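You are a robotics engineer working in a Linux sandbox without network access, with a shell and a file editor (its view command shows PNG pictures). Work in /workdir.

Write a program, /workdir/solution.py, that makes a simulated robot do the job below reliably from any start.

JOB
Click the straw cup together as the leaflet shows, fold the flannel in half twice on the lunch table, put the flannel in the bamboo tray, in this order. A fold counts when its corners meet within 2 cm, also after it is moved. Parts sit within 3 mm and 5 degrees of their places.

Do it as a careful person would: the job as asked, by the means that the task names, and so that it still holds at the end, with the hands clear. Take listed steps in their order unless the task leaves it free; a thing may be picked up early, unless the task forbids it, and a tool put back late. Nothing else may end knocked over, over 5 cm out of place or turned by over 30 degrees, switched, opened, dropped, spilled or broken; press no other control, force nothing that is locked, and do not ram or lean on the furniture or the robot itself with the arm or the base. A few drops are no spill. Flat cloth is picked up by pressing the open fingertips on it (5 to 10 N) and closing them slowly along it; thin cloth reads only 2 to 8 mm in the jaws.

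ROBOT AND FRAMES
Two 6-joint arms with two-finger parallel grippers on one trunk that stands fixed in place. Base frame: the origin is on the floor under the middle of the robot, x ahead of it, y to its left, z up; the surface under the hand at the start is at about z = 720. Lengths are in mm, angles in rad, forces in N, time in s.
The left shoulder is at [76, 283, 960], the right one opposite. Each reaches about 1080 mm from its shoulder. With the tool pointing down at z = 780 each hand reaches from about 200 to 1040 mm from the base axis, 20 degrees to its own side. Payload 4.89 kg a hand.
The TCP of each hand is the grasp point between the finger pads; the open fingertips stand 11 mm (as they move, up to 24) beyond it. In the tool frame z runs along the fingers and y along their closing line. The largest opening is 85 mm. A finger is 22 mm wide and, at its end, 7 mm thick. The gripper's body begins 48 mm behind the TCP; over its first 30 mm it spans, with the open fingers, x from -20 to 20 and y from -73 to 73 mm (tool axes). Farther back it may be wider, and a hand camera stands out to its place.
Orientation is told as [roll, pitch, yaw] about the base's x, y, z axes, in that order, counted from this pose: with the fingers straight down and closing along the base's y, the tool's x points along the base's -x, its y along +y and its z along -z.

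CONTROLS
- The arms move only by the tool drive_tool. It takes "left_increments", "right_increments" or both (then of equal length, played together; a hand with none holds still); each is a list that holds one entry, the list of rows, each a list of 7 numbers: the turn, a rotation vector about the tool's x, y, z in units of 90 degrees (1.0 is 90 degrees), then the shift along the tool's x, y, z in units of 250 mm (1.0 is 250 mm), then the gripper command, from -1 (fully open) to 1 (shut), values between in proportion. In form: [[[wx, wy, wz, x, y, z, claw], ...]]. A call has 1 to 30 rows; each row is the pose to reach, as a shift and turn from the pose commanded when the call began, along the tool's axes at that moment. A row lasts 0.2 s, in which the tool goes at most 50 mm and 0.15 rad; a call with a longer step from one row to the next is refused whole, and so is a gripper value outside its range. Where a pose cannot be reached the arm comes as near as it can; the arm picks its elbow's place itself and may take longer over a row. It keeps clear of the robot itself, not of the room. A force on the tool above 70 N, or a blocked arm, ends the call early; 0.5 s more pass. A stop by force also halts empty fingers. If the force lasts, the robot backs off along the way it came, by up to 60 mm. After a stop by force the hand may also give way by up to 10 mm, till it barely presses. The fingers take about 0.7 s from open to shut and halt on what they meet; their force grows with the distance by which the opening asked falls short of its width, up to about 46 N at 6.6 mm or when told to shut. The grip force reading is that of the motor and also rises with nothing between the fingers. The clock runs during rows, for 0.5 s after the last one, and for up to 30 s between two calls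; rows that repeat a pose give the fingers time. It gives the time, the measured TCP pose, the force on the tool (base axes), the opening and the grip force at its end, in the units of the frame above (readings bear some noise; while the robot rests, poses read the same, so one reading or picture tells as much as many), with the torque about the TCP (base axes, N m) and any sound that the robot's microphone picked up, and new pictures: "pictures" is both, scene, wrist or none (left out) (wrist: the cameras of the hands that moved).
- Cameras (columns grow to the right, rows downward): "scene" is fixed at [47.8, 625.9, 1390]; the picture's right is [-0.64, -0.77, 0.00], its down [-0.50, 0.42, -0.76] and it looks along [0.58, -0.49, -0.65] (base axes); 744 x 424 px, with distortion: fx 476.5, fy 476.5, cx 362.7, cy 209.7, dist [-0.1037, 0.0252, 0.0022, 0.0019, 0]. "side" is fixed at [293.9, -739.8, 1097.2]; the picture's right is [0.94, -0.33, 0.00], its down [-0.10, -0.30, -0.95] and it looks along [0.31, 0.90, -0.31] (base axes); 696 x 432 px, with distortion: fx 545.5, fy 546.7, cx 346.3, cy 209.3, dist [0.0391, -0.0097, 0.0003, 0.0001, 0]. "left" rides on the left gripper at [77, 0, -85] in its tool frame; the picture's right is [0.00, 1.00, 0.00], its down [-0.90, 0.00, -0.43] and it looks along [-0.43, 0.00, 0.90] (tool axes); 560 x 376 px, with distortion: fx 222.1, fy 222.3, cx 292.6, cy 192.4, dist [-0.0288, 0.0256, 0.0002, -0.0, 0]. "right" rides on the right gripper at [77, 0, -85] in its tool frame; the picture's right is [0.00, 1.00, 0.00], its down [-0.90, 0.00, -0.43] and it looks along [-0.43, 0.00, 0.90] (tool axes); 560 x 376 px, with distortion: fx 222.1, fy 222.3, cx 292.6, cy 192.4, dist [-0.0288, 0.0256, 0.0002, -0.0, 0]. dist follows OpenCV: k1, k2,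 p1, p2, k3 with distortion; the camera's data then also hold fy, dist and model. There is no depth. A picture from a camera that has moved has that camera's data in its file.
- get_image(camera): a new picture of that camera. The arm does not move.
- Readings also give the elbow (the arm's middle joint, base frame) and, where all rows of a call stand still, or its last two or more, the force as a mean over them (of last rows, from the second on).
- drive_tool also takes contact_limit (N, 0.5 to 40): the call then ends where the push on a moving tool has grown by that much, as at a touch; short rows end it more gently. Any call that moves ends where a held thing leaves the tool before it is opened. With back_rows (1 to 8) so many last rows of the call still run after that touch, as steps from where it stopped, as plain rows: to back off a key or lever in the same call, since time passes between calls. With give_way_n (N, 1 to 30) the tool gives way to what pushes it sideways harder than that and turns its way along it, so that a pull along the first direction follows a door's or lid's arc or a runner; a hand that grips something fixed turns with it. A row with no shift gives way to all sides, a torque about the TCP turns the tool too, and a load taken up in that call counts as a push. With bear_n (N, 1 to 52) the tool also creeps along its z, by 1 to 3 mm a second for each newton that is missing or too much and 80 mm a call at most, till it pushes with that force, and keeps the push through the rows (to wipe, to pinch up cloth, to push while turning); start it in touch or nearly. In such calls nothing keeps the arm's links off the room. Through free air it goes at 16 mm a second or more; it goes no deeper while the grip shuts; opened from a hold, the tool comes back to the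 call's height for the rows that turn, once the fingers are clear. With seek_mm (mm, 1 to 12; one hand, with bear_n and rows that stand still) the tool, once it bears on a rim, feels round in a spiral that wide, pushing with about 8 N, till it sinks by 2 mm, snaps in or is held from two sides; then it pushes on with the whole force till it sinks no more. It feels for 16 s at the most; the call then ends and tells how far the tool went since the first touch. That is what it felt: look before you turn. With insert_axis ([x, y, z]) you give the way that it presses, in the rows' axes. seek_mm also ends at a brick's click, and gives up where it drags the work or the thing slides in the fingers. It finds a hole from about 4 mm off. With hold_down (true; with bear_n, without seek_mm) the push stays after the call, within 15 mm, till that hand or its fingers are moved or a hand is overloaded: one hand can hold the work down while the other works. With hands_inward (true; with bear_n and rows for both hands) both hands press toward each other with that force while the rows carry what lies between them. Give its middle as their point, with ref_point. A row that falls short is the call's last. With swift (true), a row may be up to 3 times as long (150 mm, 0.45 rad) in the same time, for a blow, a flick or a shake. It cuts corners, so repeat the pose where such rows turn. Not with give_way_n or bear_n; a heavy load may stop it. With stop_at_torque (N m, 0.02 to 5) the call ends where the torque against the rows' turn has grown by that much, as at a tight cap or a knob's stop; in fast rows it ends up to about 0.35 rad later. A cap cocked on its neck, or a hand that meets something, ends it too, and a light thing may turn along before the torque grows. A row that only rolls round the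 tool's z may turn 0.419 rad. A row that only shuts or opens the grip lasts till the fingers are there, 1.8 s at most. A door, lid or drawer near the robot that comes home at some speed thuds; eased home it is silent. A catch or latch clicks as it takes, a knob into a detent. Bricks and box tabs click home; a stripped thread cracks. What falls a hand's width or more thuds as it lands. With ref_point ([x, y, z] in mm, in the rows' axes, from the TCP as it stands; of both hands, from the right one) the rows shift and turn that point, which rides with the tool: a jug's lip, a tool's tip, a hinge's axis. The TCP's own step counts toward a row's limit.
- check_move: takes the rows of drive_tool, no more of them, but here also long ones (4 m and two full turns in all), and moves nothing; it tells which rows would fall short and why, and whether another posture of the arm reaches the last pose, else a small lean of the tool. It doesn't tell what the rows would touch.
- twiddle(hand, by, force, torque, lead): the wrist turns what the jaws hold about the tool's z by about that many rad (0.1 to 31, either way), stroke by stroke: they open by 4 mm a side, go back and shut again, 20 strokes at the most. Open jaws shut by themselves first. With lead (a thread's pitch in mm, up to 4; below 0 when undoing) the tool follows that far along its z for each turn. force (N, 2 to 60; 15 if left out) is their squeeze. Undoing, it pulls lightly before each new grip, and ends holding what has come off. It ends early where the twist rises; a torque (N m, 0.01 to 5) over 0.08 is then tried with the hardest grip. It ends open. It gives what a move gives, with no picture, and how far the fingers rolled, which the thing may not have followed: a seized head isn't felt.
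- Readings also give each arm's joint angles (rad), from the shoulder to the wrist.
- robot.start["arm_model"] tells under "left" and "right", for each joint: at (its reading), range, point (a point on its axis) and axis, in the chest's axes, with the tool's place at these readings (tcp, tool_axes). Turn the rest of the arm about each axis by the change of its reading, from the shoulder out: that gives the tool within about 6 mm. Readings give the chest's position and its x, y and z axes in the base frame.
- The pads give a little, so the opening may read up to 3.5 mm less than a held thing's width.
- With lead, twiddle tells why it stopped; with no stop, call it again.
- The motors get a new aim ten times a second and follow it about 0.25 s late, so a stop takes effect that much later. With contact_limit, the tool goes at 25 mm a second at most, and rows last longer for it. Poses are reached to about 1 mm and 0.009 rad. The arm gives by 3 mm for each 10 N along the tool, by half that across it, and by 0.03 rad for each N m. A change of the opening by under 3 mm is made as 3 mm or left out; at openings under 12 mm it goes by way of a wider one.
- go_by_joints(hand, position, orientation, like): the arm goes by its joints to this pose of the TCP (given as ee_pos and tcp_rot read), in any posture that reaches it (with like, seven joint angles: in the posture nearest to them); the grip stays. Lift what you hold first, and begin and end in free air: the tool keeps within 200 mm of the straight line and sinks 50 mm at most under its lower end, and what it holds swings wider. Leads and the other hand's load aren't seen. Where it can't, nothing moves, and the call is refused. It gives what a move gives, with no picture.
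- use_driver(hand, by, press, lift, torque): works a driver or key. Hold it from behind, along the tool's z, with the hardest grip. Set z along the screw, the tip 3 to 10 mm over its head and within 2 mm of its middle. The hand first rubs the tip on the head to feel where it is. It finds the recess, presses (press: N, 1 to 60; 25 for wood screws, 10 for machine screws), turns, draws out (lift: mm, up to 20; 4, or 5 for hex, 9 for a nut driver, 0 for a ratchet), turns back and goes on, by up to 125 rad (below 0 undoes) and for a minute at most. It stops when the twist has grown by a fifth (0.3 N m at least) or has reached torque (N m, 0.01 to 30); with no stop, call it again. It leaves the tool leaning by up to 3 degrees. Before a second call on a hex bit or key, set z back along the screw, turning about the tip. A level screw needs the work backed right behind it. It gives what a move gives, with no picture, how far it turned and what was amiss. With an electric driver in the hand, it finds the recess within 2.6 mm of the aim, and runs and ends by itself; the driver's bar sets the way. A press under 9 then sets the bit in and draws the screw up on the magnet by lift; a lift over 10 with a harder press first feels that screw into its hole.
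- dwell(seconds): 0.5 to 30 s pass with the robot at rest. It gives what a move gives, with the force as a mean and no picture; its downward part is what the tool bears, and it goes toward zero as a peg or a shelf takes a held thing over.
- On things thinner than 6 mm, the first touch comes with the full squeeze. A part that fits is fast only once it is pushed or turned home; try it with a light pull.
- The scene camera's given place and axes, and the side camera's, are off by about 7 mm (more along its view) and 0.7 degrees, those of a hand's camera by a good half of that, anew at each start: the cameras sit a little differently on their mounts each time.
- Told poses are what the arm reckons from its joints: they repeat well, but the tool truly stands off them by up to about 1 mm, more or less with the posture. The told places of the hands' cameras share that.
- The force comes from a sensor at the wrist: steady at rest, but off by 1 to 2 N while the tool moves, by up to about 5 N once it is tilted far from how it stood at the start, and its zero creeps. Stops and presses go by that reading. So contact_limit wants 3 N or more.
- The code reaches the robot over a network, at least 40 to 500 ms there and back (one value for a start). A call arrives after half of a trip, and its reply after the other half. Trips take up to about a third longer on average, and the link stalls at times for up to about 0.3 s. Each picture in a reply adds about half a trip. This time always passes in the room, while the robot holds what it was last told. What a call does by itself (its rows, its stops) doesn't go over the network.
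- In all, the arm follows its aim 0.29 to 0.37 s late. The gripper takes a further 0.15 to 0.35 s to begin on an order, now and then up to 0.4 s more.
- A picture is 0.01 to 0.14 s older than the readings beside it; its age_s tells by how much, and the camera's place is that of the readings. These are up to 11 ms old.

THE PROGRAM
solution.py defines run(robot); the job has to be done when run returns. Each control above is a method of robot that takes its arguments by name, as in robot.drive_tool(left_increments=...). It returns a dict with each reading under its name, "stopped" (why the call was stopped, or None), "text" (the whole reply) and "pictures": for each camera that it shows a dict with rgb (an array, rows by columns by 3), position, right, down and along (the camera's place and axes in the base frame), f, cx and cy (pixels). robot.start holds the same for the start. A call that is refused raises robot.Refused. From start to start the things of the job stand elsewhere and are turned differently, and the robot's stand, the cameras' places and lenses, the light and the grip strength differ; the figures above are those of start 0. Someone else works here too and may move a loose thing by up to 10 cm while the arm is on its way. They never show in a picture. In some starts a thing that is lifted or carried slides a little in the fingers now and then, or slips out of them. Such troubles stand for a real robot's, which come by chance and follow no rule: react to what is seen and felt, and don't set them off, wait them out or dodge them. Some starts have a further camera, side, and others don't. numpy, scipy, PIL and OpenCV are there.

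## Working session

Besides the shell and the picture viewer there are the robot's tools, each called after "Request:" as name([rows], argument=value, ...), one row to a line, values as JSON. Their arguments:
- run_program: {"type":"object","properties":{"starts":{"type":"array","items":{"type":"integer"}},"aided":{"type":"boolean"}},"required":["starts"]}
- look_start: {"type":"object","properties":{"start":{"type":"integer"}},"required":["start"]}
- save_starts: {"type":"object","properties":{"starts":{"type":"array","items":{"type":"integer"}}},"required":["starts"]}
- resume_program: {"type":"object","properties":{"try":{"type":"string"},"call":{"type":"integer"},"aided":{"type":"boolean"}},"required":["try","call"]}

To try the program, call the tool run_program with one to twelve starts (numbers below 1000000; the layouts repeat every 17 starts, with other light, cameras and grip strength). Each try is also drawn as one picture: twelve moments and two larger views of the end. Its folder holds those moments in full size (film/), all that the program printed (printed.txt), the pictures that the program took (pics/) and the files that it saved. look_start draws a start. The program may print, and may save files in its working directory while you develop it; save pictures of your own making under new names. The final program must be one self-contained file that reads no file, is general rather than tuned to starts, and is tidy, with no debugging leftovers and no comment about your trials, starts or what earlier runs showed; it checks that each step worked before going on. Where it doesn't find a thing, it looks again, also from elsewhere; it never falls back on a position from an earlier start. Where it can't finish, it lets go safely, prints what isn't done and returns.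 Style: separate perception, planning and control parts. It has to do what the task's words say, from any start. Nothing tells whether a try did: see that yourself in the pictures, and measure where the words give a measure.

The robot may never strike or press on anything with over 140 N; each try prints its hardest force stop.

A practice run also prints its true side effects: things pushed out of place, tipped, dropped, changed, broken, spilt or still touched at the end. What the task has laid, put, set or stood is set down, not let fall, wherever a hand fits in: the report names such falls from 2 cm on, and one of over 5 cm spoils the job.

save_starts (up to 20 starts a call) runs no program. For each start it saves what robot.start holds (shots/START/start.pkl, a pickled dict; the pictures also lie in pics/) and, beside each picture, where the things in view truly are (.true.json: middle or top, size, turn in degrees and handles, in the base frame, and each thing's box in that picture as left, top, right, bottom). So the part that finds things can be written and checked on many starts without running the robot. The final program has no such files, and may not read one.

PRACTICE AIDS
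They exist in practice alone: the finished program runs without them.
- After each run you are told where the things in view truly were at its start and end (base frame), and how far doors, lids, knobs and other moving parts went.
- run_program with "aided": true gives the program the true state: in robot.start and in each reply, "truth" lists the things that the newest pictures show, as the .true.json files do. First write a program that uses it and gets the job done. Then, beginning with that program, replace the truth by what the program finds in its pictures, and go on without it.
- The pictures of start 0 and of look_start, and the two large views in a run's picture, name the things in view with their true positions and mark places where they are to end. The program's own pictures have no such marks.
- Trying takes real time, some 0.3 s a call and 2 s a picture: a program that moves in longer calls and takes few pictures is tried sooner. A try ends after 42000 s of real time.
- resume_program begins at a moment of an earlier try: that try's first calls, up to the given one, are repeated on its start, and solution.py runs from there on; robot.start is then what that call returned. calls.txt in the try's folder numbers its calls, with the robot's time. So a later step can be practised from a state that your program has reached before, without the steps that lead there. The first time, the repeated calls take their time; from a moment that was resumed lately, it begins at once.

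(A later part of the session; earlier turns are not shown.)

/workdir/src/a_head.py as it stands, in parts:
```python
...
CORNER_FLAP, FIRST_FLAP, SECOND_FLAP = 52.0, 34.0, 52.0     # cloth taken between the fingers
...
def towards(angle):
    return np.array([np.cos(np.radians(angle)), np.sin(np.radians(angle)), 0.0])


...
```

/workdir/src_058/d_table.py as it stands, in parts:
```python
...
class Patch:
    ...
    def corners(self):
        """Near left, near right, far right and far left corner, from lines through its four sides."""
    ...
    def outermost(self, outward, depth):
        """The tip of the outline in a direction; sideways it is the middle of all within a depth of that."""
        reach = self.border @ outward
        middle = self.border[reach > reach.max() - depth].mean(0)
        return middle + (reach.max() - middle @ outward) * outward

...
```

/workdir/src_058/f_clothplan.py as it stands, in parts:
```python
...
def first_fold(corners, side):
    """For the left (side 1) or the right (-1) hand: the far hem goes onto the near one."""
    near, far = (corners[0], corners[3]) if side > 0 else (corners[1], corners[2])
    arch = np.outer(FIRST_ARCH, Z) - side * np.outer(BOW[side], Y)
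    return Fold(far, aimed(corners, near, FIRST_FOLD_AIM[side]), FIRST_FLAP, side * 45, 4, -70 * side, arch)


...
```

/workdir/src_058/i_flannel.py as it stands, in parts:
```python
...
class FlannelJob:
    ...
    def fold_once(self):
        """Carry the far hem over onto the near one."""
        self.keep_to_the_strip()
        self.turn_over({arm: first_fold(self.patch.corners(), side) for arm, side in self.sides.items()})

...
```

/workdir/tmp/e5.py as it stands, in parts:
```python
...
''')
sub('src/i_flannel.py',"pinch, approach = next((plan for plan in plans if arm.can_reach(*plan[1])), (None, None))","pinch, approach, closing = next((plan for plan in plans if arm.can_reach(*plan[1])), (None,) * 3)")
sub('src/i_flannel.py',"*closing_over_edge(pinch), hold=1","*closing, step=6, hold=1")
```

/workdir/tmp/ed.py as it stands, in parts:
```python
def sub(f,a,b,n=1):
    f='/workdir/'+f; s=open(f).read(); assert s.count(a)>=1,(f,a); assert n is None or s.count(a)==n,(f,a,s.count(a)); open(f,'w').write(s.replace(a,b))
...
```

```bash
cd /workdir; cat src/f_clothplan.py; cat src/d_table.py
```

```text
# ---------------------------------------------------------------------------
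# Planning: the flannel
# ---------------------------------------------------------------------------

def fingertips_at(place, axes, gap, side=None):
    """The pose that puts the middle of the fingertips, or the pad of the finger on one side, at a place."""
    if side is not None:
        place = place - axes[:, 1] * np.sign(axes[:, 1] @ side) * gap / 2
    return Way(place - axes[:, 2] * finger_reach(gap), axes)


@dataclass
class Pinch:
    """Open fingers for the cloth: the inner one pins it at a spot, the outer one turns its edge up."""
    spot: np.ndarray
    outward: np.ndarray
    yaw: float
    opening: float
    thickness: float    # by how much the inner finger is likely to stand higher
    lean: float = 30.0  # the most that the wrist leans

    def turned(self, angle):
        return replace(self, outward=turn(Z, angle) @ self.outward, yaw=self.yaw + angle)

    def leaning(self, place, lean, gap):
        """The hand with the inner fingertip at a place and the wrist leaned outward."""
        return fingertips_at(place, leaned(pointing_down(self.yaw), self.outward, lean), gap, -self.outward)

    def pose(self, inner, outer, gap):
        """The hand with its fingertips at these heights, as far as a moderate lean allows."""
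        lean = np.degrees(np.arcsin(np.clip((inner - outer) / (gap + 7), -1, 1))).clip(-self.lean, self.lean)
        return self.leaning(at(self.spot, inner), lean, gap)

    def closing(self, inner, outer):
        """Rows that shut the fingers with their tips kept at these heights.

        They go slowly, so that the inner one stays on its spot however much they lag behind the arm.
        """
        steps = int(self.opening / 3.2)
        asked = np.repeat(np.linspace(self.opening, 0, steps + 1), 2)
        asked[-4:] = 0      # a last short step would be left out
        actual = self.opening * (1 - (np.arange(len(asked)) - 1.5) / (2 * steps))
        return [self.pose(inner, outer, gap)._replace(opening=order)
                for order, gap in zip(asked, actual.clip(min(self.thickness, 11), self.opening))]

    def opening_up(self, inner, outer):
        """Rows that open the fingers with their tips kept at these heights, and lift them."""
        asked = np.r_[np.linspace(self.thickness + 4, self.opening, 12), self.opening, self.opening]
        return ([self.pose(inner, outer, actual)._replace(opening=order)
                 for order, actual in zip(asked, np.r_[self.thickness, asked])]
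                + [self.pose(inner + 60, outer + 60, self.opening)])


def corner_pinch(tips, centre, side, base):
    """Along the diagonal of the right (side -1) or left (1) one of two corners.

    Of the two ways to hold the hand, it takes the one that leaves the corner untwisted when the cloth is laid.
    """
    tip = tips[side > 0]
    inward = unit(tip.inward + unit(centre - tip.place))
    hem_is_far = np.cross(tips[1].place - tips[0].place, centre - tips[0].place)[2] > 0
    yaw = heading(inward) + 90 * side * (1 if hem_is_far else -1)
    if abs(wrap(yaw - heading(tip.place - base))) > 155:
        yaw += 180
    return Pinch(tip.place + CORNER_FLAP * inward, -inward, yaw, CORNER_FLAP + 22, thickness=5)


def laying_ways(scene, y, side):
    """One hand's way to lower the hanging cloth past the table's edge and draw it flat onto the top.

    side is 1 for the left hand and -1 for the right one.
    """
    course = ((-20, 330, 90, 0), (-20, 210, 90, 0), (75, 180, 80, 0), (190, 100, 65, 0),
              (268, 65, 50, 0), (320, 58, 45, 0), (308, 34, 45, 8))
    return [Way(np.array([scene.edge + ahead, y - side * slack, z]), pointing_down(-side * yaw))
            for ahead, z, yaw, slack in course]


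def smoothing_ways(held, side):
    """From the end of the laying: the fingers open, and the inner one strokes the corner out flat."""
    outward = towards(45 * side)
    return ([Way(held.place + (8 + i) * outward, None, 24) for i in range(3)]
            + [Way(held.place + away * outward + up * Z) for away, up in ((20, -2.5), (55, -2.5), (60, 90))])


class Fold:
    """One hand's part in a fold that brings a place on the cloth's edge to a goal.

    The fingers take a flap there, at a slant to the fold's direction. At the goal the rear finger pins the
    cloth while the front one lets the flap drop; then the rear one brushes over it.
    """

    def __init__(self, start, goal, flap, slant, thickness, wanted_yaw, arch):
        outward, self.onward = towards(heading(start - goal) + slant), towards(heading(goal - start) - slant)
        self.pinch = Pinch(start - flap * outward, outward, nearest_yaw(outward, wanted_yaw), flap + 12, thickness, 7)
        self.end = at(goal - flap * self.onward, 3 + 1.5 * thickness)
        self.flap, self.spin, self.arch = flap, -2 * slant, arch

    def over(self):
        """The arch to just above the goal."""
        pinch, ways = self.pinch, []
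        for t, offset in zip(np.linspace(0, 1, 9)[1:], self.arch):
            place = at(pinch.spot + (self.end - pinch.spot) * (1 - np.cos(np.pi * t)) / 2, self.end[2]) + offset
            lean = (1 - t) * pinch.lean - t * PINNING_LEAN
            ways.append(pinch.turned(self.spin * t).leaning(place, lean, pinch.thickness))
        return ways

    def back(self):
        """The arch the other way, to where it began."""
        return self.over()[-2::-1] + [self.pinch.pose(15, 15, self.pinch.thickness)]

    def out(self):
        """Pin, open slowly, brush and rise."""
        gap, wide = self.pinch.thickness, self.flap + 12
        hand, pin = replace(self.pinch.turned(self.spin), outward=self.onward), self.end - gap * self.onward
        asked = np.r_[0, 0, 0, np.arange(gap + 3.5, wide, 3.5), wide, wide]
        lift = np.r_[6, 2, np.zeros(len(asked) - 2)]
        rows = [hand.leaning(pin + z * Z, PINNING_LEAN, max(actual, gap))._replace(opening=order)
                for order, actual, z in zip(asked, np.r_[0, asked], lift)]
        return rows + [hand.leaning(pin + away * self.flap * self.onward + up * Z, PINNING_LEAN, wide)
                       for away, up in ((0, 11 + 1.2 * gap), (.9, 13 + 1.2 * gap), (.9, 90))]


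def aimed(corners, place, aim):
    """A place shifted by an aim: toward the robot and to the left, along the cloth's sides."""
    leftward = unit(corners[0] - corners[1])
    return place + aim[0] * np.cross(Z, leftward) + aim[1] * leftward


def first_fold(corners, side):
    """For the left (side 1) or the right (-1) hand: the far hem goes onto the near one."""
    near, far = (corners[0], corners[3]) if side > 0 else (corners[1], corners[2])
    arch = np.outer(FIRST_ARCH, Z) - side * np.outer(BOW[side], Y)
    return Fold(far, aimed(corners, near, FIRST_FOLD_AIM[side]), FIRST_FLAP, side * 45, 4, -70 * side, arch)


def second_fold(strip):
    """The strip's right end goes onto its left end."""
    corners = [strip.outermost(towards(strip.heading + side * 135), 6) for side in (1, -1)]
    left, right = (aimed(corners, corner, (-SECOND_HOLD, 0)) for corner in corners)
    return Fold(right, aimed(corners, left, SECOND_FOLD_AIM), SECOND_FLAP, 0, 8, 0, np.outer(SECOND_ARCH, Z))


def open_corner(packet, facing):
    """Tip and outward direction of the packet's corner that faces about this way."""
    outward = towards(facing + wrap(packet.heading + 45 - facing, 90))
    return packet.outermost(outward, 16), outward


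def push_to_edge(packet, facing, edge, z):
    """The open fingers push the packet's creased side along an arc, till its corner juts out over the table's edge."""
    tip, outward = open_corner(packet, facing)
    onward, spin = turn(Z, 45) @ outward, wrap(180 - heading(outward))
    behind = packet.centre - (((packet.centre - packet.border) @ onward).max() + 7) * onward
    travel = edge - OVERHANG + distance(tip, packet.centre) - packet.centre[0]
    turns = [turn(Z, spin * t) for t in np.linspace(0, 1, 9)]
    course = np.cumsum([0 * X] + [(a + b) @ onward for a, b in zip(turns, turns[1:])], 0)
    axes = pointing_down(nearest_yaw(np.cross(Z, onward), 0))
    hands = [(behind - 14 * onward, axes)] + [(packet.centre + shift * travel / course[-1, 0]
                                               + spun @ (behind - packet.centre), spun @ axes)
                                              for shift, spun in zip(course, turns)]
    hands.append((hands[-1][0] - 12 * turns[-1] @ onward, hands[-1][1]))
    return [fingertips_at(at(place, z), axes, WIDE_OPEN)._replace(opening=WIDE_OPEN) for place, axes in hands], spin


def jutting_corner_pinch(packet, lean):
    """The leaning hand gets one finger under the packet's corner and turns it up, then the other one comes down.

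    Gives the pinch, the ways to under the corner and the rows from there.
    """
    tip, outward = open_corner(packet, 180)
    yaw, slope = nearest_yaw(outward, 80), np.radians(lean)
    axes = leaned(pointing_down(yaw), outward, lean)

    def lower_finger(inward, z, gap=WIDE_OPEN):
        return fingertips_at(at(tip - inward * outward, z), axes, gap, outward)._replace(opening=gap)

    depth = min(WIDE_OPEN * np.sin(slope) - PACKET_TOP + 3, 26)
    under = depth * np.tan(slope) + 1
    asked = np.r_[np.linspace(WIDE_OPEN, 36, 9), np.linspace(32, 0, 9).repeat(2)]
    rows = [lower_finger(under + 2, 4)] + [lower_finger(under + 12, PACKET_TOP - 4, max(gap, 7))._replace(opening=order)
                                           for order, gap in zip(asked, np.r_[WIDE_OPEN, asked])]
    pinch = Pinch(tip - (under + 18) * outward, outward, yaw, 54, 7, lean)
    return pinch, [lower_finger(-15, 55), lower_finger(-15, -12), lower_finger(under, -depth)], rows


def beyond_rim(points, tray):
    """How far the outermost of these points lies outside the tray."""
    return np.abs((points - tray.centre) @ turn(Z, tray.heading))[..., :2].max() - TRAY_SIDE / 2


def carry_ways(pinch, packet_centre, tray):
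    """The ways that lift the packet by its corner and lay it in the tray, far end first; and the pinch there."""
    def holding(hand, place):
        return hand.leaning(place, hand.lean, hand.thickness)

    spin = 80 + wrap(tray.heading + 45 - 80, 90) - heading(pinch.outward) % 360
    there = pinch.turned(spin)
    there.spot = at(tray.centre, 0) + turn(Z, spin) @ (pinch.spot - packet_centre) - 6 * there.outward
    first = at(pinch.spot - 110 * pinch.outward, CARRYING_HEIGHT)
    last = at(there.spot - 151 * there.outward, CARRYING_HEIGHT)
    return ([holding(pinch, at(pinch.spot - 15 * pinch.outward, PACKET_TOP + 25))]
            + [holding(pinch.turned(spin * t), first + t * (last - first)) for t in np.linspace(0, 1, 9)]
            + [holding(there, at(there.spot, RELEASE))]), there


# ---------------------------------------------------------------------------
# Perception: table, board, tray and flannel
# ---------------------------------------------------------------------------

Rectangle = namedtuple('Rectangle', 'centre heading corners')
Tip = namedtuple('Tip', 'place inward fault')


def seen_from_above(view, image, centre, size, step, angle=0):
    """The image laid out on the level of centre (rows along angle), where it is valid, and the places."""
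    rows, columns = (np.arange(-s / 2, s / 2 + step / 2, step) for s in size)
    places = centre + rows[:, None, None] * towards(angle) + columns[None, :, None] * towards(angle + 90)
    pixels = view.project(places).astype(np.float32)
    laid_out = cv2.remap(image.astype(np.float32), pixels, None, cv2.INTER_LINEAR)
    valid = cv2.remap(view.clear.astype(np.float32), pixels, None, cv2.INTER_LINEAR) > .99
    return laid_out, valid, places


def find_table_edge(view):
    """x of the table's near edge, where the dark floor meets the light top; or None."""
    light, valid, places = seen_from_above(view, view.value, at((400, view.eye[1]), 0), (500, 700), 1)
    rows = np.flatnonzero(valid.mean(1) > .5)
    if len(rows) < 120:
        return None
    profile = np.array([np.percentile(light[r][valid[r]], 65) for r in rows])
    rise = np.convolve(profile, np.r_[np.ones(50), np.full(6, 9), np.full(6, -9), -np.ones(50)] / 104, 'valid')
    return float(places[rows[np.argmax(rise) + 56], 0, 0]) if rise.max() > .15 else None


def find_rectangle(views, sides, near, spread):
    """The rectangle with these sides whose edges show best within spread of a place; or None."""
    step, best, best_score = 2.5, None, .42
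    half = np.round(np.array(sides) / 2 / step).astype(int)
    size = [2 * spread + 1.2 * max(sides)] * 2
    for angle in np.arange(0, 90 if sides[0] == sides[1] else 180, 2.5):
        strength, seen = np.zeros(2, object), 0
        for view in views:
            tone, valid, places = seen_from_above(view, np.log(view.rgb.mean(2) + .05), near, size, step, angle)
            valid = cv2.erode(valid.astype(np.float32), np.ones((5, 5)))
            slopes = [np.abs(cv2.Sobel(tone, cv2.CV_32F, k, 1 - k)) / 8 for k in (0, 1)]
            for k in (0, 1):
                strength[k] = strength[k] + np.clip((slopes[k] - slopes[1 - k]) / .05, 0, 1) * valid
            seen = seen + valid
        scores = []
        for k in (0, 1):
            box = (int(1.7 * half[1 - k]) | 1, 3)[::1 - 2 * k]
            line = cv2.blur(strength[k], box) / np.maximum(cv2.blur(seen, box), .35)
            scores += [np.roll(line, s * half[k], k) for s in (1, -1)]
        score = np.sqrt(np.clip(scores, 0, 1)).mean(0) ** 2 * (np.linalg.norm(places - near, axis=-1) < spread)
        if score.max() > best_score:
            centre = places.reshape(-1, 3)[np.argmax(score)]
            corners = [centre + a * sides[0] / 2 * towards(angle) + b * sides[1] / 2 * towards(angle + 90)
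                       for a, b in ((1, 1), (-1, 1), (-1, -1), (1, -1))]
            best, best_score = Rectangle(centre, float(angle), np.array(corners)), score.max()
    return best


def strays(places, outline):
    """How far each of the places lies off a closed outline."""
    polygon = outline[:, :2].astype(np.float32)
    return np.abs([cv2.pointPolygonTest(polygon, (float(x), float(y)), True) for x, y, _ in places])


class Patch:
    """The flannel's outline as seen from above."""

    def __init__(self, border, whole):
        self.border, self.whole = border, whole
        flat = border[:, :2].astype(np.float32)
        moments = cv2.moments(flat)
        self.area = moments['m00']
        self.centre = np.array([moments['m10'] / self.area, moments['m01'] / self.area, 0])
        _, self.extents, angle = cv2.minAreaRect(flat)
        self.heading = wrap(angle, 90)

    def corners(self):
        """Near left, near right, far right and far left corner, from lines through its four sides."""
        tips = [self.border[np.argmax(self.border @ towards(self.heading + a))] for a in (135, -135, -45, 45)]
        lines = []
        for a, b in zip(tips, np.roll(tips, -1, 0)):
            length, way = distance(a, b), unit(b - a)
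            along, off = (self.border - a) @ way, (self.border - a) @ np.cross(Z, way)
            on_side = (along > .08 * length) & (along < .92 * length) & (np.abs(off) < 35)
            if on_side.sum() < 10:
                return np.array(tips)
            dx, dy, x, y = cv2.fitLine(self.border[on_side, :2].astype(np.float32), cv2.DIST_L1, 0, .01, .01).ravel()
            lines.append((dy, -dx, dx * y - dy * x))
        crossings = np.cross(np.roll(lines, 1, 0), lines)
        return crossings / (crossings[:, 2:] + 1e-12) * [1, 1, 0]

    def outermost(self, outward, depth):
        """The tip of the outline in a direction; sideways it is the middle of all within a depth of that."""
        reach = self.border @ outward
        middle = self.border[reach > reach.max() - depth].mean(0)
        return middle + (reach.max() - middle @ outward) * outward

    def sides(self):
        """Lengths of the near, right, far and left side."""
        corners = self.corners()
        return np.linalg.norm(np.roll(corners, -1, 0) - corners, axis=1)

    def raggedness(self):
        """How far the outline strays from its four straight sides."""
        corners = self.corners()
        return max(strays(self.border[::4], corners).max(), strays(corners, self.border).max())

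    def moved_onto(self, part, spin):
        """This outline, turned by about spin and shifted so that it runs through the places of a part of it."""
        def moved(pose):
            return (self.border - self.centre) @ turn(Z, pose[2]).T + at(pose, 0)

        fit = minimize(lambda pose: strays(part[::3], moved(pose)).sum(), at(part.mean(0), spin), method='Powell')
        return Patch(moved(fit.x), True)

    def is_neat(self, folds):
        """Tells whether it is the outline of the whole cloth, folded in half so many times."""
        share, sides = self.area / CLOTH_SIDE ** 2, self.sides()
        if folds == 0:
            return share > .92 and np.abs(sides - CLOTH_SIDE).max() < 25 and self.raggedness() < 22
        if folds == 1:
            return share < .6 and np.all(np.abs(sides - CLOTH_SIDE * np.array([1.02, .49] * 2)) < [32, 19] * 2)
        return .2 < share < .34 and max(self.extents) < .66 * CLOTH_SIDE

    def tips(self, arm_length=40):
        """Pointed places of the outline; a true corner has little fault: straight arms, nearly square."""
        count = len(self.border)
        k = int(arm_length * count / np.linalg.norm(np.diff(self.border, axis=0), axis=1).sum())
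        before, after = (unit(np.roll(self.border, shift, 0) - self.border) for shift in (k, -k))
        inward = unit(before + after)
        opening = np.degrees(np.arccos((before * after).sum(1).clip(-1, 1)))
        polygon, found = self.border[:, :2].astype(np.float32), []
        for i in np.argsort(opening)[:(opening < 135).sum()]:
            probe = self.border[i] + 8 * inward[i]
            if (cv2.pointPolygonTest(polygon, (float(probe[0]), float(probe[1])), False) > 0
                    and all(distance(self.border[i], t.place) > 45 for t in found)):
                bend = sum(np.std((self.border[(i + sign * np.arange(k)) % count] - self.border[i])
                                  @ np.cross(Z, way[i])) for sign, way in ((-1, before), (1, after)))
                found.append(Tip(self.border[i], inward[i], 8 * bend + max(0, abs(opening[i] - 82) - 15)))
        return found

    def hem_length(self, a, b):
        """The shorter way round the outline's hull between two places."""
        hull = cv2.convexHull(self.border[:, :2].astype(np.float32))[:, 0]
        walked = np.r_[0, np.cumsum(np.linalg.norm(np.roll(hull, -1, 0) - hull, axis=1))]
        start, end = (walked[np.argmin(np.linalg.norm(hull - p[:2], axis=1))] for p in (a, b))
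        return abs(wrap(end - start, walked[-1]))

    def corner_pairs(self, side):
        """Pairs of tips, those first that may be the two ends of one hem and lie toward a side."""
        def doubt(pair):
            surplus = self.hem_length(pair[0].place, pair[1].place) - CLOTH_SIDE
            return max(2 * surplus, -.25 * surplus) + sum(t.fault - .1 * t.place @ side for t in pair)

        return sorted((pair for pair in combinations(self.tips(), 2)
                       if distance(pair[0].place, pair[1].place) > 90), key=doubt)


def find_flannel(view, table_edge, level=3.0):
    """The largest patch in the flannel's colour on the table; or None."""
    smooth = cv2.GaussianBlur(view.rgb, (0, 0), .7)
    yellow = (1 - smooth[..., 2] / np.maximum(smooth[..., 1], .02)) * ((view.hue > 15) & (view.hue < 68))
    laid_out, valid, places = seen_from_above(view, yellow * (view.value > .25),
                                              at((table_edge + BRINK + 230, view.eye[1]), level), (460, 1100), 1)
    core = cv2.erode(((laid_out > .44) & valid).astype(np.uint8), np.ones((15, 15))) > 0
    if core.sum() < 2500:
        return None
    threshold = (np.median(laid_out[core]) + np.median(laid_out[valid & (laid_out < .4) & (laid_out > .05)])) / 2
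    mask = cv2.morphologyEx(((laid_out > threshold) & valid).astype(np.uint8), cv2.MORPH_OPEN,
                            cv2.getStructuringElement(cv2.MORPH_ELLIPSE, (7, 7)))
    borders = cv2.findContours(mask, cv2.RETR_EXTERNAL, cv2.CHAIN_APPROX_NONE)[0]
    columns, rows = max(borders, key=cv2.contourArea)[:, 0].T
    at_limit = cv2.erode(valid.astype(np.uint8), np.ones((7, 7)))[rows, columns] == 0
    return Patch(places[rows, columns] * [1, 1, 0], whole=at_limit.sum() < 10)
```

```bash
cd /workdir; cat src/a_head.py; cat tmp/var.py; cat tmp/build.py; cat tmp/reg.py; cat tmp/reg2.py; cat tmp/ed.py
```

```text
"""Assemble the straw cup, fold the flannel twice and put it in the bamboo tray.

Lengths are in mm and angles in degrees. x and y are those of the robot's base;
z is the height above the table top.
"""
import re
from collections import namedtuple
from contextlib import suppress
from dataclasses import dataclass, replace
from functools import partial
from itertools import combinations, product

import cv2
import numpy as np
from scipy.ndimage import map_coordinates
from scipy.optimize import least_squares, minimize
from scipy.spatial.transform import Rotation

# ---------------------------------------------------------------------------
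# What is known of the robot and the things
# ---------------------------------------------------------------------------

TABLE_HEIGHT = 720.0
WIDE_OPEN = 85.0
CAMERA_PLACE = np.array([77.0, 0.0, -85.0])     # in the tool frame
SHOULDER_LEVEL, WRIST_LENGTH, WRIST_REACH = 240.0, 242.0, 897.0
GIVE = .3                                       # mm for each N along the tool
TRAVEL_LEVEL = 215.0

BOARD_SIDES, BOARD_THICKNESS = (165.0, 230.0), 8.0
HANDLE_MIDDLE, HANDLE_TOP = 55.0, 72.0
HANDLE_LOOP = ((38, 20), (48, 22), (58, 28), (65, 38), (66, 50), (63, 62), (56, 68), (48, 64), (42, 54), (38, 44))
STAND_TOP = 45.0
CLICK_FORCE, SEATING_FORCE, SIDEWAYS_FORCE = 52.0, 22.0, 14.0

TRAY_SIDE, TRAY_RIM, TRAY_FLOOR = 204.0, 18.0, 5.0
CLOTH_SIDE = 292.0
BRINK = 8.0                                     # of the table, left out because the floor may look like the flannel
CORNER_FLAP, FIRST_FLAP, SECOND_FLAP = 52.0, 34.0, 52.0     # cloth taken between the fingers
# Where a fold sets its corner down, toward the robot and to the left of the corner below. The right one of the
# first fold stays short, because the second fold takes that layer round the inner, shorter way.
FIRST_FOLD_AIM = {1: (1.0, 10.0), -1: (9.0, 24.0)}
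SECOND_FOLD_AIM = (-8.0, 17.0)
# A fold's arch in eight steps: the heights above its end, and how far each hand of the first one bows inward.
FIRST_ARCH = (37, 55, 65, 60, 42, 24, 15, 12)
SECOND_ARCH = (39, 55, 66, 69, 64, 51, 33, 12)
BOW = {1: (2, 4, 7, 9, 10, 7, 3, 0), -1: (7, 18, 31, 43, 45, 34, 13, 0)}
SECOND_HOLD = 30.0                              # how far from the near hem the second fold takes hold
PINNING_LEAN = -12.0
CARRYING_LEANS = (38.0, 32.0, 27.0, 22.0)       # the more the better, as far as the arm reaches
OVERHANG = 30.0                                 # of the packet's corner, so that a finger gets under it
RELEASE = 27.0                                  # height at which the fingers let the packet's corner go
PACKET_TOP = 22.0                               # under a light touch
FINGER_ROOM = 42.0                              # that a pinch needs between a corner and the tray
ASTRAY = 23.0                                   # how far off the middle of the free strip the flat cloth may lie
CARRYING_HEIGHT = 205.0                         # at which the hanging packet clears the tray's rim

X, Y, Z = np.eye(3)


@dataclass(frozen=True)
class Kind:
    """A round part of the cup."""
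    name: str
    section: tuple      # closed outline (radius, height), outer wall first
    creases: tuple      # corners of the section that show as edges from above
    colours: tuple      # ranges: least and most hue, least and most saturation
    seat: float         # height of its foot in the finished cup
    entry: float        # height of its foot where it starts to engage
    grip_at: float      # height of the fingertips above its foot
    grip_width: float
    opening: float      # jaws before the grip
    lead: float         # how far past its entry it has surely found its way in
    hidden: float = 0   # height below which something else usually covers it
    clicks: bool = False
    contrast: tuple = None      # for a pale part: the mix of red, green and blue in which it stands out
    coloured: float = 0         # height below which its upright wall takes on the table's colour

    @property
    def height(self):
        return max(h for _, h in self.section)

    @property
    def radius(self):
        return max(r for r, _ in self.section)


HOLDER = Kind('holder', ((0, 0), (34, 0), (34, 46), (30.5, 46), (30.5, 8), (0, 8)), (2, 3),
              ((150, 186, .2, 1),), seat=0, entry=0, grip_at=44, grip_width=6, opening=44, lead=0, hidden=14)
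LINER = Kind('liner', ((0, 0), (30, 0), (30, 90), (27.5, 90), (27.5, 3), (0, 3)), (2, 3),
             ((0, 360, 0, .27),), seat=8, entry=46, grip_at=66, grip_width=60, opening=82, lead=7, hidden=56,
             contrast=(0, 0, 1), coloured=89)
BAND = Kind('band', ((30.5, 0), (33.5, 0), (33.5, 14), (30.5, 14)), (),
            ((250, 320, .16, 1),), seat=46, entry=98, grip_at=3, grip_width=67, opening=85, lead=7)
LID = Kind('lid', ((4.5, 0), (33, 0), (33, 14), (11, 14), (11, 28), (4.5, 28)), (5,),
           ((45, 66, .45, 1), (41, 66, .6, 1), (38, 66, .78, 1)),
           seat=89, entry=98, grip_at=15.5, grip_width=22, opening=48, lead=3.15, clicks=True)
STRAW = Kind('straw', ((0, 0), (4, 0), (4, 100), (8, 100), (8, 114), (4, 114), (4, 124), (0, 124)), (),
             ((186, 225, .2, 1),), seat=17, entry=117, grip_at=101, grip_width=16, opening=38, lead=21, hidden=42,
             contrast=(-1, 0, 1), coloured=100)
MOUTHPIECE = Kind('mouthpiece', ((0, 0), (7.4, 0), (7.4, 16), (4.5, 30), (0, 30)), (),
                  ((322, 368, .2, 1),),
                  seat=131, entry=141, grip_at=2.5, grip_width=15, opening=38, lead=3.5, clicks=True)
COVER = Kind('cover', ((0, 0), (14.5, 0), (14.5, 65), (12, 68), (0, 68)), (),
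             ((68, 125, .25, 1),), seat=101, entry=117, grip_at=40, grip_width=29, opening=52, lead=5.6, clicks=True)
PARTS = (LINER, BAND, LID, STRAW, MOUTHPIECE, COVER)    # in the leaflet's order


class Trouble(Exception):
    """A step cannot be finished."""


# ---------------------------------------------------------------------------
# Geometry
# ---------------------------------------------------------------------------

def unit(v):
    v = np.asarray(v, float)
    return v / np.maximum(np.linalg.norm(v, axis=-1, keepdims=True), 1e-9)


def distance(a, b):
    """Distance as seen from above."""
    return float(np.hypot(a[0] - b[0], a[1] - b[1]))


def at(point, z):
    return np.array([point[0], point[1], z], float)


def heading(v):
    return float(np.degrees(np.arctan2(v[1], v[0])))


def towards(angle):
    return np.array([np.cos(np.radians(angle)), np.sin(np.radians(angle)), 0.0])


def wrap(angle, period=360):
    return (angle + period / 2) % period - period / 2


def turn(axis, angle):
    return Rotation.from_rotvec(unit(axis) * np.radians(angle)).as_matrix()


def angle_between(a, b):
    return float(np.degrees(np.arccos(np.clip(unit(a) @ unit(b), -1, 1))))


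def frame_on(axis):
    """Axes (as columns) whose third is the given one."""
    first = unit(np.cross(Y if abs(axis[1]) < .9 else X, axis))
    return np.column_stack([first, np.cross(axis, first), axis])


def pointing_down(yaw):
    """Tool axes with the fingers down; the camera is on the side of -towards(yaw)."""
    return turn(Z, yaw) @ np.diag([-1.0, 1.0, -1.0])


def leaned(axes, side, angle):
    """The tool axes with the wrist leaned toward a side."""
    return turn(np.cross(Z, side), angle) @ axes


def finger_reach(gap):
    """How far the fingertips stand beyond the TCP at this opening."""
    return 24 - 57.15 * (1 - np.sqrt(1 - (gap / 114.3 - .103) ** 2))


def hand_boxes(gap):
    """Boxes (low corner, high corner) in the tool frame that cover camera, body, knuckles and fingers."""
    half, tip = gap / 2, finger_reach(gap)
    boxes = [((35, -28, -125), (105, 28, -72)),
             ((-40, -64, -170), (40, 64, -78)),
             ((-20, -half - 31, -78), (20, half + 31, -48))]
    for low, high, width, start, end in ((0, 9, 11, tip - 22, tip), (0, 15, 12, tip - 40, tip - 22),
                                         (0, 31, 20, -48, tip - 40)):
        boxes += [((-width, half + low, start), (width, half + high, end)),
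                  ((-width, -half - high, start), (width, -half - low, end))]
    return np.array(boxes, float)


def box_corners(boxes):
    return boxes[:, :1] + np.array(list(product((0, 1), repeat=3))) * (boxes[:, 1:] - boxes[:, :1])


@dataclass(frozen=True)
class Body:
    """A part at a place: the middle of its foot and the direction of its axis."""
    kind: Kind
    foot: np.ndarray
    axis: np.ndarray

    def point(self, height):
        return self.foot + self.axis * height

    @property
    def middle(self):
        return self.point(self.kind.height / 2)

    @property
    def tilt(self):
        return angle_between(self.axis, Z)

    @property
    def lying(self):
        return self.tilt > 40

    @property
    def way_in(self):
        """The direction in which the hand comes down on it."""
        return -Z if self.lying else -self.axis

    @property
    def lowest_seen(self):
        """Its height from which on nothing is likely to cover it."""
        return 0 if self.lying else self.kind.hidden

    def surface(self, spacing=5.0, lowest=0.0):
        """Points spread over its walls."""
        rings, section = [], np.array(self.kind.section, float)
        for a, b in zip(section, np.roll(section, -1, 0)):
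            count = int(np.ceil(np.linalg.norm(b - a) / spacing))
            for r, h in a + np.outer((np.arange(count) + .5) / count, b - a):
                if h >= lowest:
                    t = np.linspace(0, 2 * np.pi, max(6, int(2 * np.pi * r / spacing)), endpoint=False)
                    rings.append(np.column_stack([r * np.cos(t), r * np.sin(t), np.full(len(t), h)]))
        return self.foot + np.vstack(rings) @ frame_on(self.axis).T

    def coloured_surface(self, spacing, lowest):
        return self.surface(spacing, lowest if self.lying else max(lowest, self.kind.coloured))

    def carried(self, origin, axes):
        """The body, given in a frame, in the coordinates that the frame is given in."""
        return Body(self.kind, origin + axes @ self.foot, axes @ self.axis)

    def seen_from(self, origin, axes):
        return Body(self.kind, (self.foot - origin) @ axes, self.axis @ axes)




_CAP = 800
_PEEK = set()
def _variant(k):
    log('VAR', k)
import glob,sys
src=''.join(open(f).read() for f in sorted(glob.glob('/workdir/src/[a-y]_*.py')))
for extra in sys.argv[1:]: src+=open(f'/workdir/tmp/{extra}.py').read()
open('/workdir/solution.py','w').write(src); compile(src,'solution.py','exec'); print(len(src.split('\n')),'lines')
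import sys,glob,re,numpy as np
np.set_printoptions(precision=1,suppress=True,linewidth=200)
R=[]
for d in sorted(sum((glob.glob(f'/workdir/runs/{p}_start*') for p in sys.argv[1:]),[])):
    L=open(d+'/log.txt').read().split('\n'); st=None; S={}; tray=None
    for l in L:
        if l.startswith('>> lies_neatly'): st=int(l.split()[-1])
        if l.startswith('>> put_in_tray'): st=3
        if l.startswith('   CLOTH seen') and st is not None: S[st]=(np.array(eval(re.search(r'\[\[.*?\]\]',l)[0]),float),np.array(eval(re.search(r' c (\[.*?\])',l)[1])))
        if l.startswith('<< lies_neatly'): st=None
    if len(S)<4: continue
    C=S[0][0]; idx=[int(np.argmax((C-C.mean(0))@k)) for k in ([-1,1,0],[1,1,0],[1,-1,0],[-1,-1,0])]
    A=S[1][0][idx]; u=(A[0]-A[3])[:2]; u/=np.linalg.norm(u); M=np.array([[-u[1],u[0]],u]).T
    f1=np.r_[(A[1]-A[0])[:2]@M,(A[2]-A[3])[:2]@M,A[1,2],A[2,2]]
    out=[]
    for k in (2,3):
        B=S[k][0][idx]; n=B[:,:2].mean(0)-S[k][1]; a=np.arctan2(n[1],n[0])-np.radians(135)
        D=(B[1:,:2]-B[0,:2])@np.array([[np.cos(a),-np.sin(a)],[np.sin(a),np.cos(a)]])*[-1,1]
        out+=list(D.ravel())+[max(np.hypot(*(p-q)[:2]) for p in B for q in B)]
    R.append(np.r_[f1,out]); print(d[-12:],f1,np.array(out[:7]),np.array(out[7:]))
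R=np.array(R); print('mean',R.mean(0)); print('sd  ',R.std(0))
for nm,j in (('third lat',9),('third-top lat',None),('tray third lat',16),('tray max',19)):
    y=R[:,j] if j else R[:,9]-R[:,11]; X=np.c_[R[:,:6]-R[:,:6].mean(0),np.ones(len(R))]
    w=np.linalg.lstsq(X,y,rcond=None)[0]; print(nm,np.round(w,2),'sd',y.std().round(1),'res',(y-X@w).std().round(1))
import sys,glob,re,numpy as np
np.set_printoptions(precision=1,suppress=True,linewidth=220)
R=[]
for d in sorted(sum((glob.glob(f'/workdir/runs/{p}_start*') for p in sys.argv[1:]),[])):
    L=open(d+'/log.txt').read().split('\n'); st=None; S={}; P={}; hands=[]; feel=[]; g=None
    for i,l in enumerate(L):
        if l.startswith('>> lies_neatly'): st=int(l.split()[-1])
        if l.startswith('>> fold_once'): hands=[]; feel=[]; inf=True
        if l.startswith('<< feel_heights') and 1 not in S: feel.append(eval(l.split('  ')[1]))
        if l.startswith('<< pinch') and 1 not in S: g=float(re.search(r' g([\d.]+)/',L[i-1])[1])
        if l.startswith('<< observe') and st is not None: P[st]=np.array(eval(re.search(r'corners (\[\[.*?\]\])',l)[1])),np.array(eval(re.search(r'tips (\[\[.*?\]\])',l)[1]))
        if l.startswith('   CLOTH seen') and st is not None: S[st]=(np.array(eval(re.search(r'\[\[.*?\]\]',l)[0]),float),np.array(eval(re.search(r' c (\[.*?\])',l)[1])))
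        if l.startswith('<< lies_neatly'): st=None
    if len(S)<3: continue
    C=S[0][0]; idx=[int(np.argmax((C-C.mean(0))@k)) for k in ([-1,1,0],[-1,-1,0],[1,-1,0],[1,1,0])]
    C=C[idx]; A=S[1][0][idx]; B=S[2][0][idx]; p=P[0][0]
    n=B[:,:2].mean(0)-S[2][1]; a=np.arctan2(n[1],n[0])-np.radians(135); D=(B[:,:2]-B[0,:2])@np.array([[np.cos(a),-np.sin(a)],[np.sin(a),np.cos(a)]])
    u=(A[0]-A[1])[:2]; hd=np.degrees(np.arctan2(-u[0],u[1])); u/=np.linalg.norm(u)
    row=np.r_[(A[2]-A[1])[:2]@u,D[2,1],D[2,1]-D[1,1],p[1]-C[1,:2],p[2]-C[2,:2],C[2,2],(A[1]-C[1])[:2],A[2,:2]-p[1],A[2,2],np.linalg.norm((C[2]-C[3])[:2]),np.linalg.norm((C[2]-C[1])[:2]),(C[2]-C[1])[1],hd,g,feel[-1][0]]
    R.append(row); print(d[-3:],' '.join(f'{x:6.1f}' for x in row))
R=np.array(R); N='s lat lat-top nrx nry frx fry frz lowdx lowdy topx topy topz farlen sidelen shear hd g feel'.split()
print('   ',' '.join(f'{x:>6}' for x in N))
for nm,v in (('avg',R.mean(0)),('sd ',R.std(0)),('c s',np.corrcoef(R.T)[0]*10),('c l',np.corrcoef(R.T)[1]*10)): print(nm,' '.join(f'{x:6.1f}' for x in v))
K=R[(R[:,N.index('topx')]>-7)&(R[:,N.index('frz')]<6)]
def reg(y,xs):
    Y=K[:,N.index(y)]; X=np.c_[K[:,[N.index(x) for x in xs]],np.ones(len(K))]; w=np.linalg.lstsq(X,Y,rcond=None)[0]; r=Y-X@w
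    se=np.sqrt(np.diag(np.linalg.inv(X.T@X))*r.var()*len(K)/(len(K)-len(w)))
    print(y,len(K),'sd %.1f res %.1f'%(Y.std(),r.std()),' '.join(f'{x} {a:.2f}({b:.2f})' for x,a,b in zip(xs,w,se)))
for y in ('s','topx','topy','lat','lat-top'):
    reg(y,['nrx','nry','frx','fry']); reg(y,['nrx','nry','frx','fry','hd','shear','farlen','sidelen','g'])
reg('lat',['s','topx','topz']); reg('lat',['topy','topx','topz','nrx','nry','lowdx','lowdy']); reg('lat-top',['s','topx','topz'])
def sub(f,a,b,n=1):
    f='/workdir/'+f; s=open(f).read(); assert s.count(a)>=1,(f,a); assert n is None or s.count(a)==n,(f,a,s.count(a)); open(f,'w').write(s.replace(a,b))
def cut(f,a,b,new):
    f='/workdir/'+f; s=open(f).read(); i=s.index(a); j=s.index(b,i+1) if b else len(s); open(f,'w').write(s[:i]+new+s[j:])
```

```bash
cd /workdir/tmp; cp -r ../src ../src_059; cat > e46.py <<'EOF'
from ed import *
sub('src/d_table.py','''    def sides(self):
''','''    def corner_tips(self):
        """The same four corners, each from the outline next to it alone; that holds for bent sides too."""
        ways = [towards(self.heading + a) for a in (135, -135, -45, 45)]
        return np.array([self.outermost(way, 2) + ROUNDING * way for way in ways])

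    def sides(self):
''')
sub('src/a_head.py','''CORNER_FLAP, FIRST_FLAP''','''ROUNDING = 6.0                                  # by which the outline seen falls short of a corner
CORNER_FLAP, FIRST_FLAP''')
sub('src/a_head.py','FIRST_FOLD_AIM = {1: (1.0, 10.0), -1: (9.0, 24.0)}','FIRST_FOLD_AIM = {1: (1.0, 8.0), -1: (10.0, 26.0)}')
sub('src/i_flannel.py','first_fold(self.patch.corners(), side)','first_fold(self.patch.corner_tips(), side)')
EOF
python3 e46.py; cd ..; python3 tmp/build.py dbg nocup var; python3 tmp/reg.py 05[6-8] | tail -50; cat tmp/dbg.py | head -120
```

```text
2247 lines


# ======== debugging tail ========
import time as _time, builtins as _b, traceback as _tb
np.set_printoptions(precision=1, suppress=True, linewidth=250)
_T = {}; _T0 = _time.time(); _RIG = []
_TN = dict(holder='holder', liner='liner', band='band', lid='lid', straw='blue', mouthpiece='mouth', cover='green')
def log(*a):
    with open('log.txt', 'a') as f: _b.print(*a, file=f)
def _truth(n):
    return next((t for k, t in _T.items() if n in k), None)
def _l(v, d=1): return np.round(np.asarray(v, float), d).tolist()
def _fmt(x):
    if isinstance(x, Kind): return x.name
    if isinstance(x, Body):
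        t = _truth(_TN[x.kind.name]); s = f'{x.kind.name} mid {_l(x.middle)} ax {_l(x.axis, 3)}'
        if t and np.linalg.norm(x.foot) > 250:
            s += f" ERR {_l(x.point(36 if x.kind is HOLDER else x.kind.height / 2) - np.array(t['centre']) + 720 * Z)} tilt {x.tilt:.0f}/{t['tilt']}"
        return s
    if isinstance(x, Way): return f'Way({_l(x.place)} yaw {attitude(x.axes, 0)[1]:.0f} lean {angle_between(-Z, x.axes[:, 2]):.0f})'
    if isinstance(x, Patch): return f'Patch(whole {x.whole} area {x.area / 292 ** 2:.3f} c {_l(x.centre[:2], 0)} hd {x.heading:.1f} sides {_l(x.sides(), 0)} rag {x.raggedness():.0f} corners {_l(x.corners()[:, :2], 0)} tips {_l([x.outermost(towards(x.heading + a), 6)[:2] for a in (135, -135, -45, 45)])})'
    if isinstance(x, Rectangle): return f'Rect({_l(x.centre)} {x.heading})'
    if isinstance(x, Tip): return f'Tip({_l(x.place[:2], 0)} {heading(x.inward):.0f} f{x.fault:.0f})'
    if isinstance(x, (tuple, list)): return '(' + ', '.join(_fmt(y) for y in x) + ')'
    if isinstance(x, np.ndarray): return str(_l(x))
    if isinstance(x, float): return f'{x:.2f}'
    if isinstance(x, Arm): return x.side
    if isinstance(x, (int, bool, str, type(None), np.bool_)): return str(x)
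    return '.'
def _cloth(tag):
    t = _truth('flannel')
    if t:
        C = np.array(t['own_corners']); log(f'   CLOTH {tag}', _l(C - 720 * Z, 0), 'open', t['lies_open'], 'top', t['top_z'] - 720, 'c', t['centre'][:2], 'max', round(max(distance(a, b) for a in C for b in C)))
def _trace(owner, name, after=None):
    f = owner[name] if isinstance(owner, dict) else getattr(owner, name)
    def g(*a, **k):
        if not isinstance(owner, dict): log(f'>> {name}', *(_fmt(x) for x in a[1:]))
        try: r = f(*a, **k)
        except Trouble as e:
            log(f'!! {name}: {e}'); raise
        if r is not None or isinstance(owner, dict): log(f'<< {name}', _fmt(a[0]) if isinstance(owner, dict) else '', _fmt(r))
        if after: after(a, r)
        return r
    if isinstance(owner, dict): owner[name] = g
    else: setattr(owner, name, g)
_play = Rig._play
def _play2(s, poses, lenient, **o):
    r = _play(s, poses, lenient, **o); R = s.readings
    for t in R.get('truth', []): _T[t['name']] = t
    extra = ' | '.join(l for l in R['text'].split('\n') if not any(k in l.split(':')[0] for k in ('time_s', 'ee_pos', 'tcp_rot', 'contact_force', 'mean force', 'ft_torque', 'finger_gap', 'grip_force', 'joint angles', 'elbow', 'joints allow', 'chest', 'stops so far', 'stopped')))
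    for a, w in poses.items():
        log(f"   {R['time_s']} {a.side[0]} n{len(w)} {_l(w[-1].place)} > {_l(a.tcp)} y{a.yaw:.0f} l{angle_between(-Z, a.tool_axes[:, 2]):.0f} F{_l(a.force)} g{a.gap}/{R[a.side + '_grip_force']}", *o.values(), str(r or '')[:75], extra)
    return r
Rig._play = _play2
def _parts(a, r):
    for n, k in _TN.items():
        t = _truth(k)
        if t: log('   TRUE', n, _l(np.array(t['centre']) - 720 * Z, 0), t['yaw'], t['tilt'], _l(np.array(t['foot_top_z']) - 720, 0))
def _one(a, r):
    k = a[1].kind if isinstance(a[1], Body) else a[1]; arm = a[0].arm
    if isinstance(r, Body): log('   HELD', _fmt(r.carried(arm.tcp, arm.tool_axes)))
    else: log('   SEEN', _fmt(a[0].scene.bodies[k]))
def _surveyed(a, r):
    s = a[0].scene; t = _truth('lunch'); log('   EDGE', s.edge, t and s.edge - t['top'][0], 'board', _fmt(s.board), _truth('board') and _truth('board')['centre'], 'mount', _l(a[0].arm.camera.mount * [1, 1, 1, 57, 57, 57], 2), 'table', a[0].rig.table_height)
    for b in s.bodies.values(): log('   SEEN', _fmt(b))
_ag = agreement
def _ag2(b, views, lowest=None):
    import sys
    r = _ag(b, views, lowest)
    if sys._getframe(1).f_code.co_name in ('sight_cup', 'is_still_there'): log(f'   AGREE {r:.2f}', _fmt(b))
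    return r
agreement = _ag2
for _n in ('search', 'search_seated', 'find_flannel', 'find_rectangle'): _trace(globals(), _n)
_trace(Lookout, 'survey', _surveyed); _trace(Lookout, 'take_stock', _surveyed); _trace(CupJob, 'bring_over_cup', _one); _trace(CupJob, 'assemble', _parts); _trace(Lookout, 'sight_cup', _one); _trace(CupJob, 'aim_straw', _one)
for _n in ('look_closely', 'search_widely'): _trace(Lookout, _n)
for _n in ('reach_for', 'move_holder', 'pick_up', 'lower_into_cup', 'press_from_above', 'add', 'take_back', 'lay_aside'): _trace(CupJob, _n)
for _n in ('let_go', 'feel_for_hole', 'tap_for_hole', 'press'): _trace(Arm, _n)
_trace(FlannelJob, 'observe', lambda a, r: _cloth('seen'))
for _n in ('corners_to_lift', 'lay_out', 'keep_to_the_strip', 'lies_neatly', 'slide', 'carry_to_tray', 'fold_once', 'fold_again', 'put_in_tray', 'feel_heights', 'pinch'): _trace(FlannelJob, _n)
_trace(FlannelJob, 'find_tray', lambda a, r: log('   TRUE tray', _truth('bamboo') and (_truth('bamboo')['centre'], _truth('bamboo')['yaw'] % 90)))
_run = run
def run(robot):
    for t in robot.start.get('truth', []): _T[t['name']] = t
    try: _MAIN(robot)
    except Exception: log(_tb.format_exc()); raise
    finally: log('REAL', round(_time.time() - _T0))
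_MAIN = _runTraceback (most recent call last):
  File "/workdir/tmp/reg.py", line 5, in <module>
    L=open(d+'/log.txt').read().split('\n'); st=None; S={}; tray=None
      ~~~~^^^^^^^^^^^^^^
FileNotFoundError: [Errno 2] No such file or directory: '/workdir/runs/057_start616/log.txt'
```

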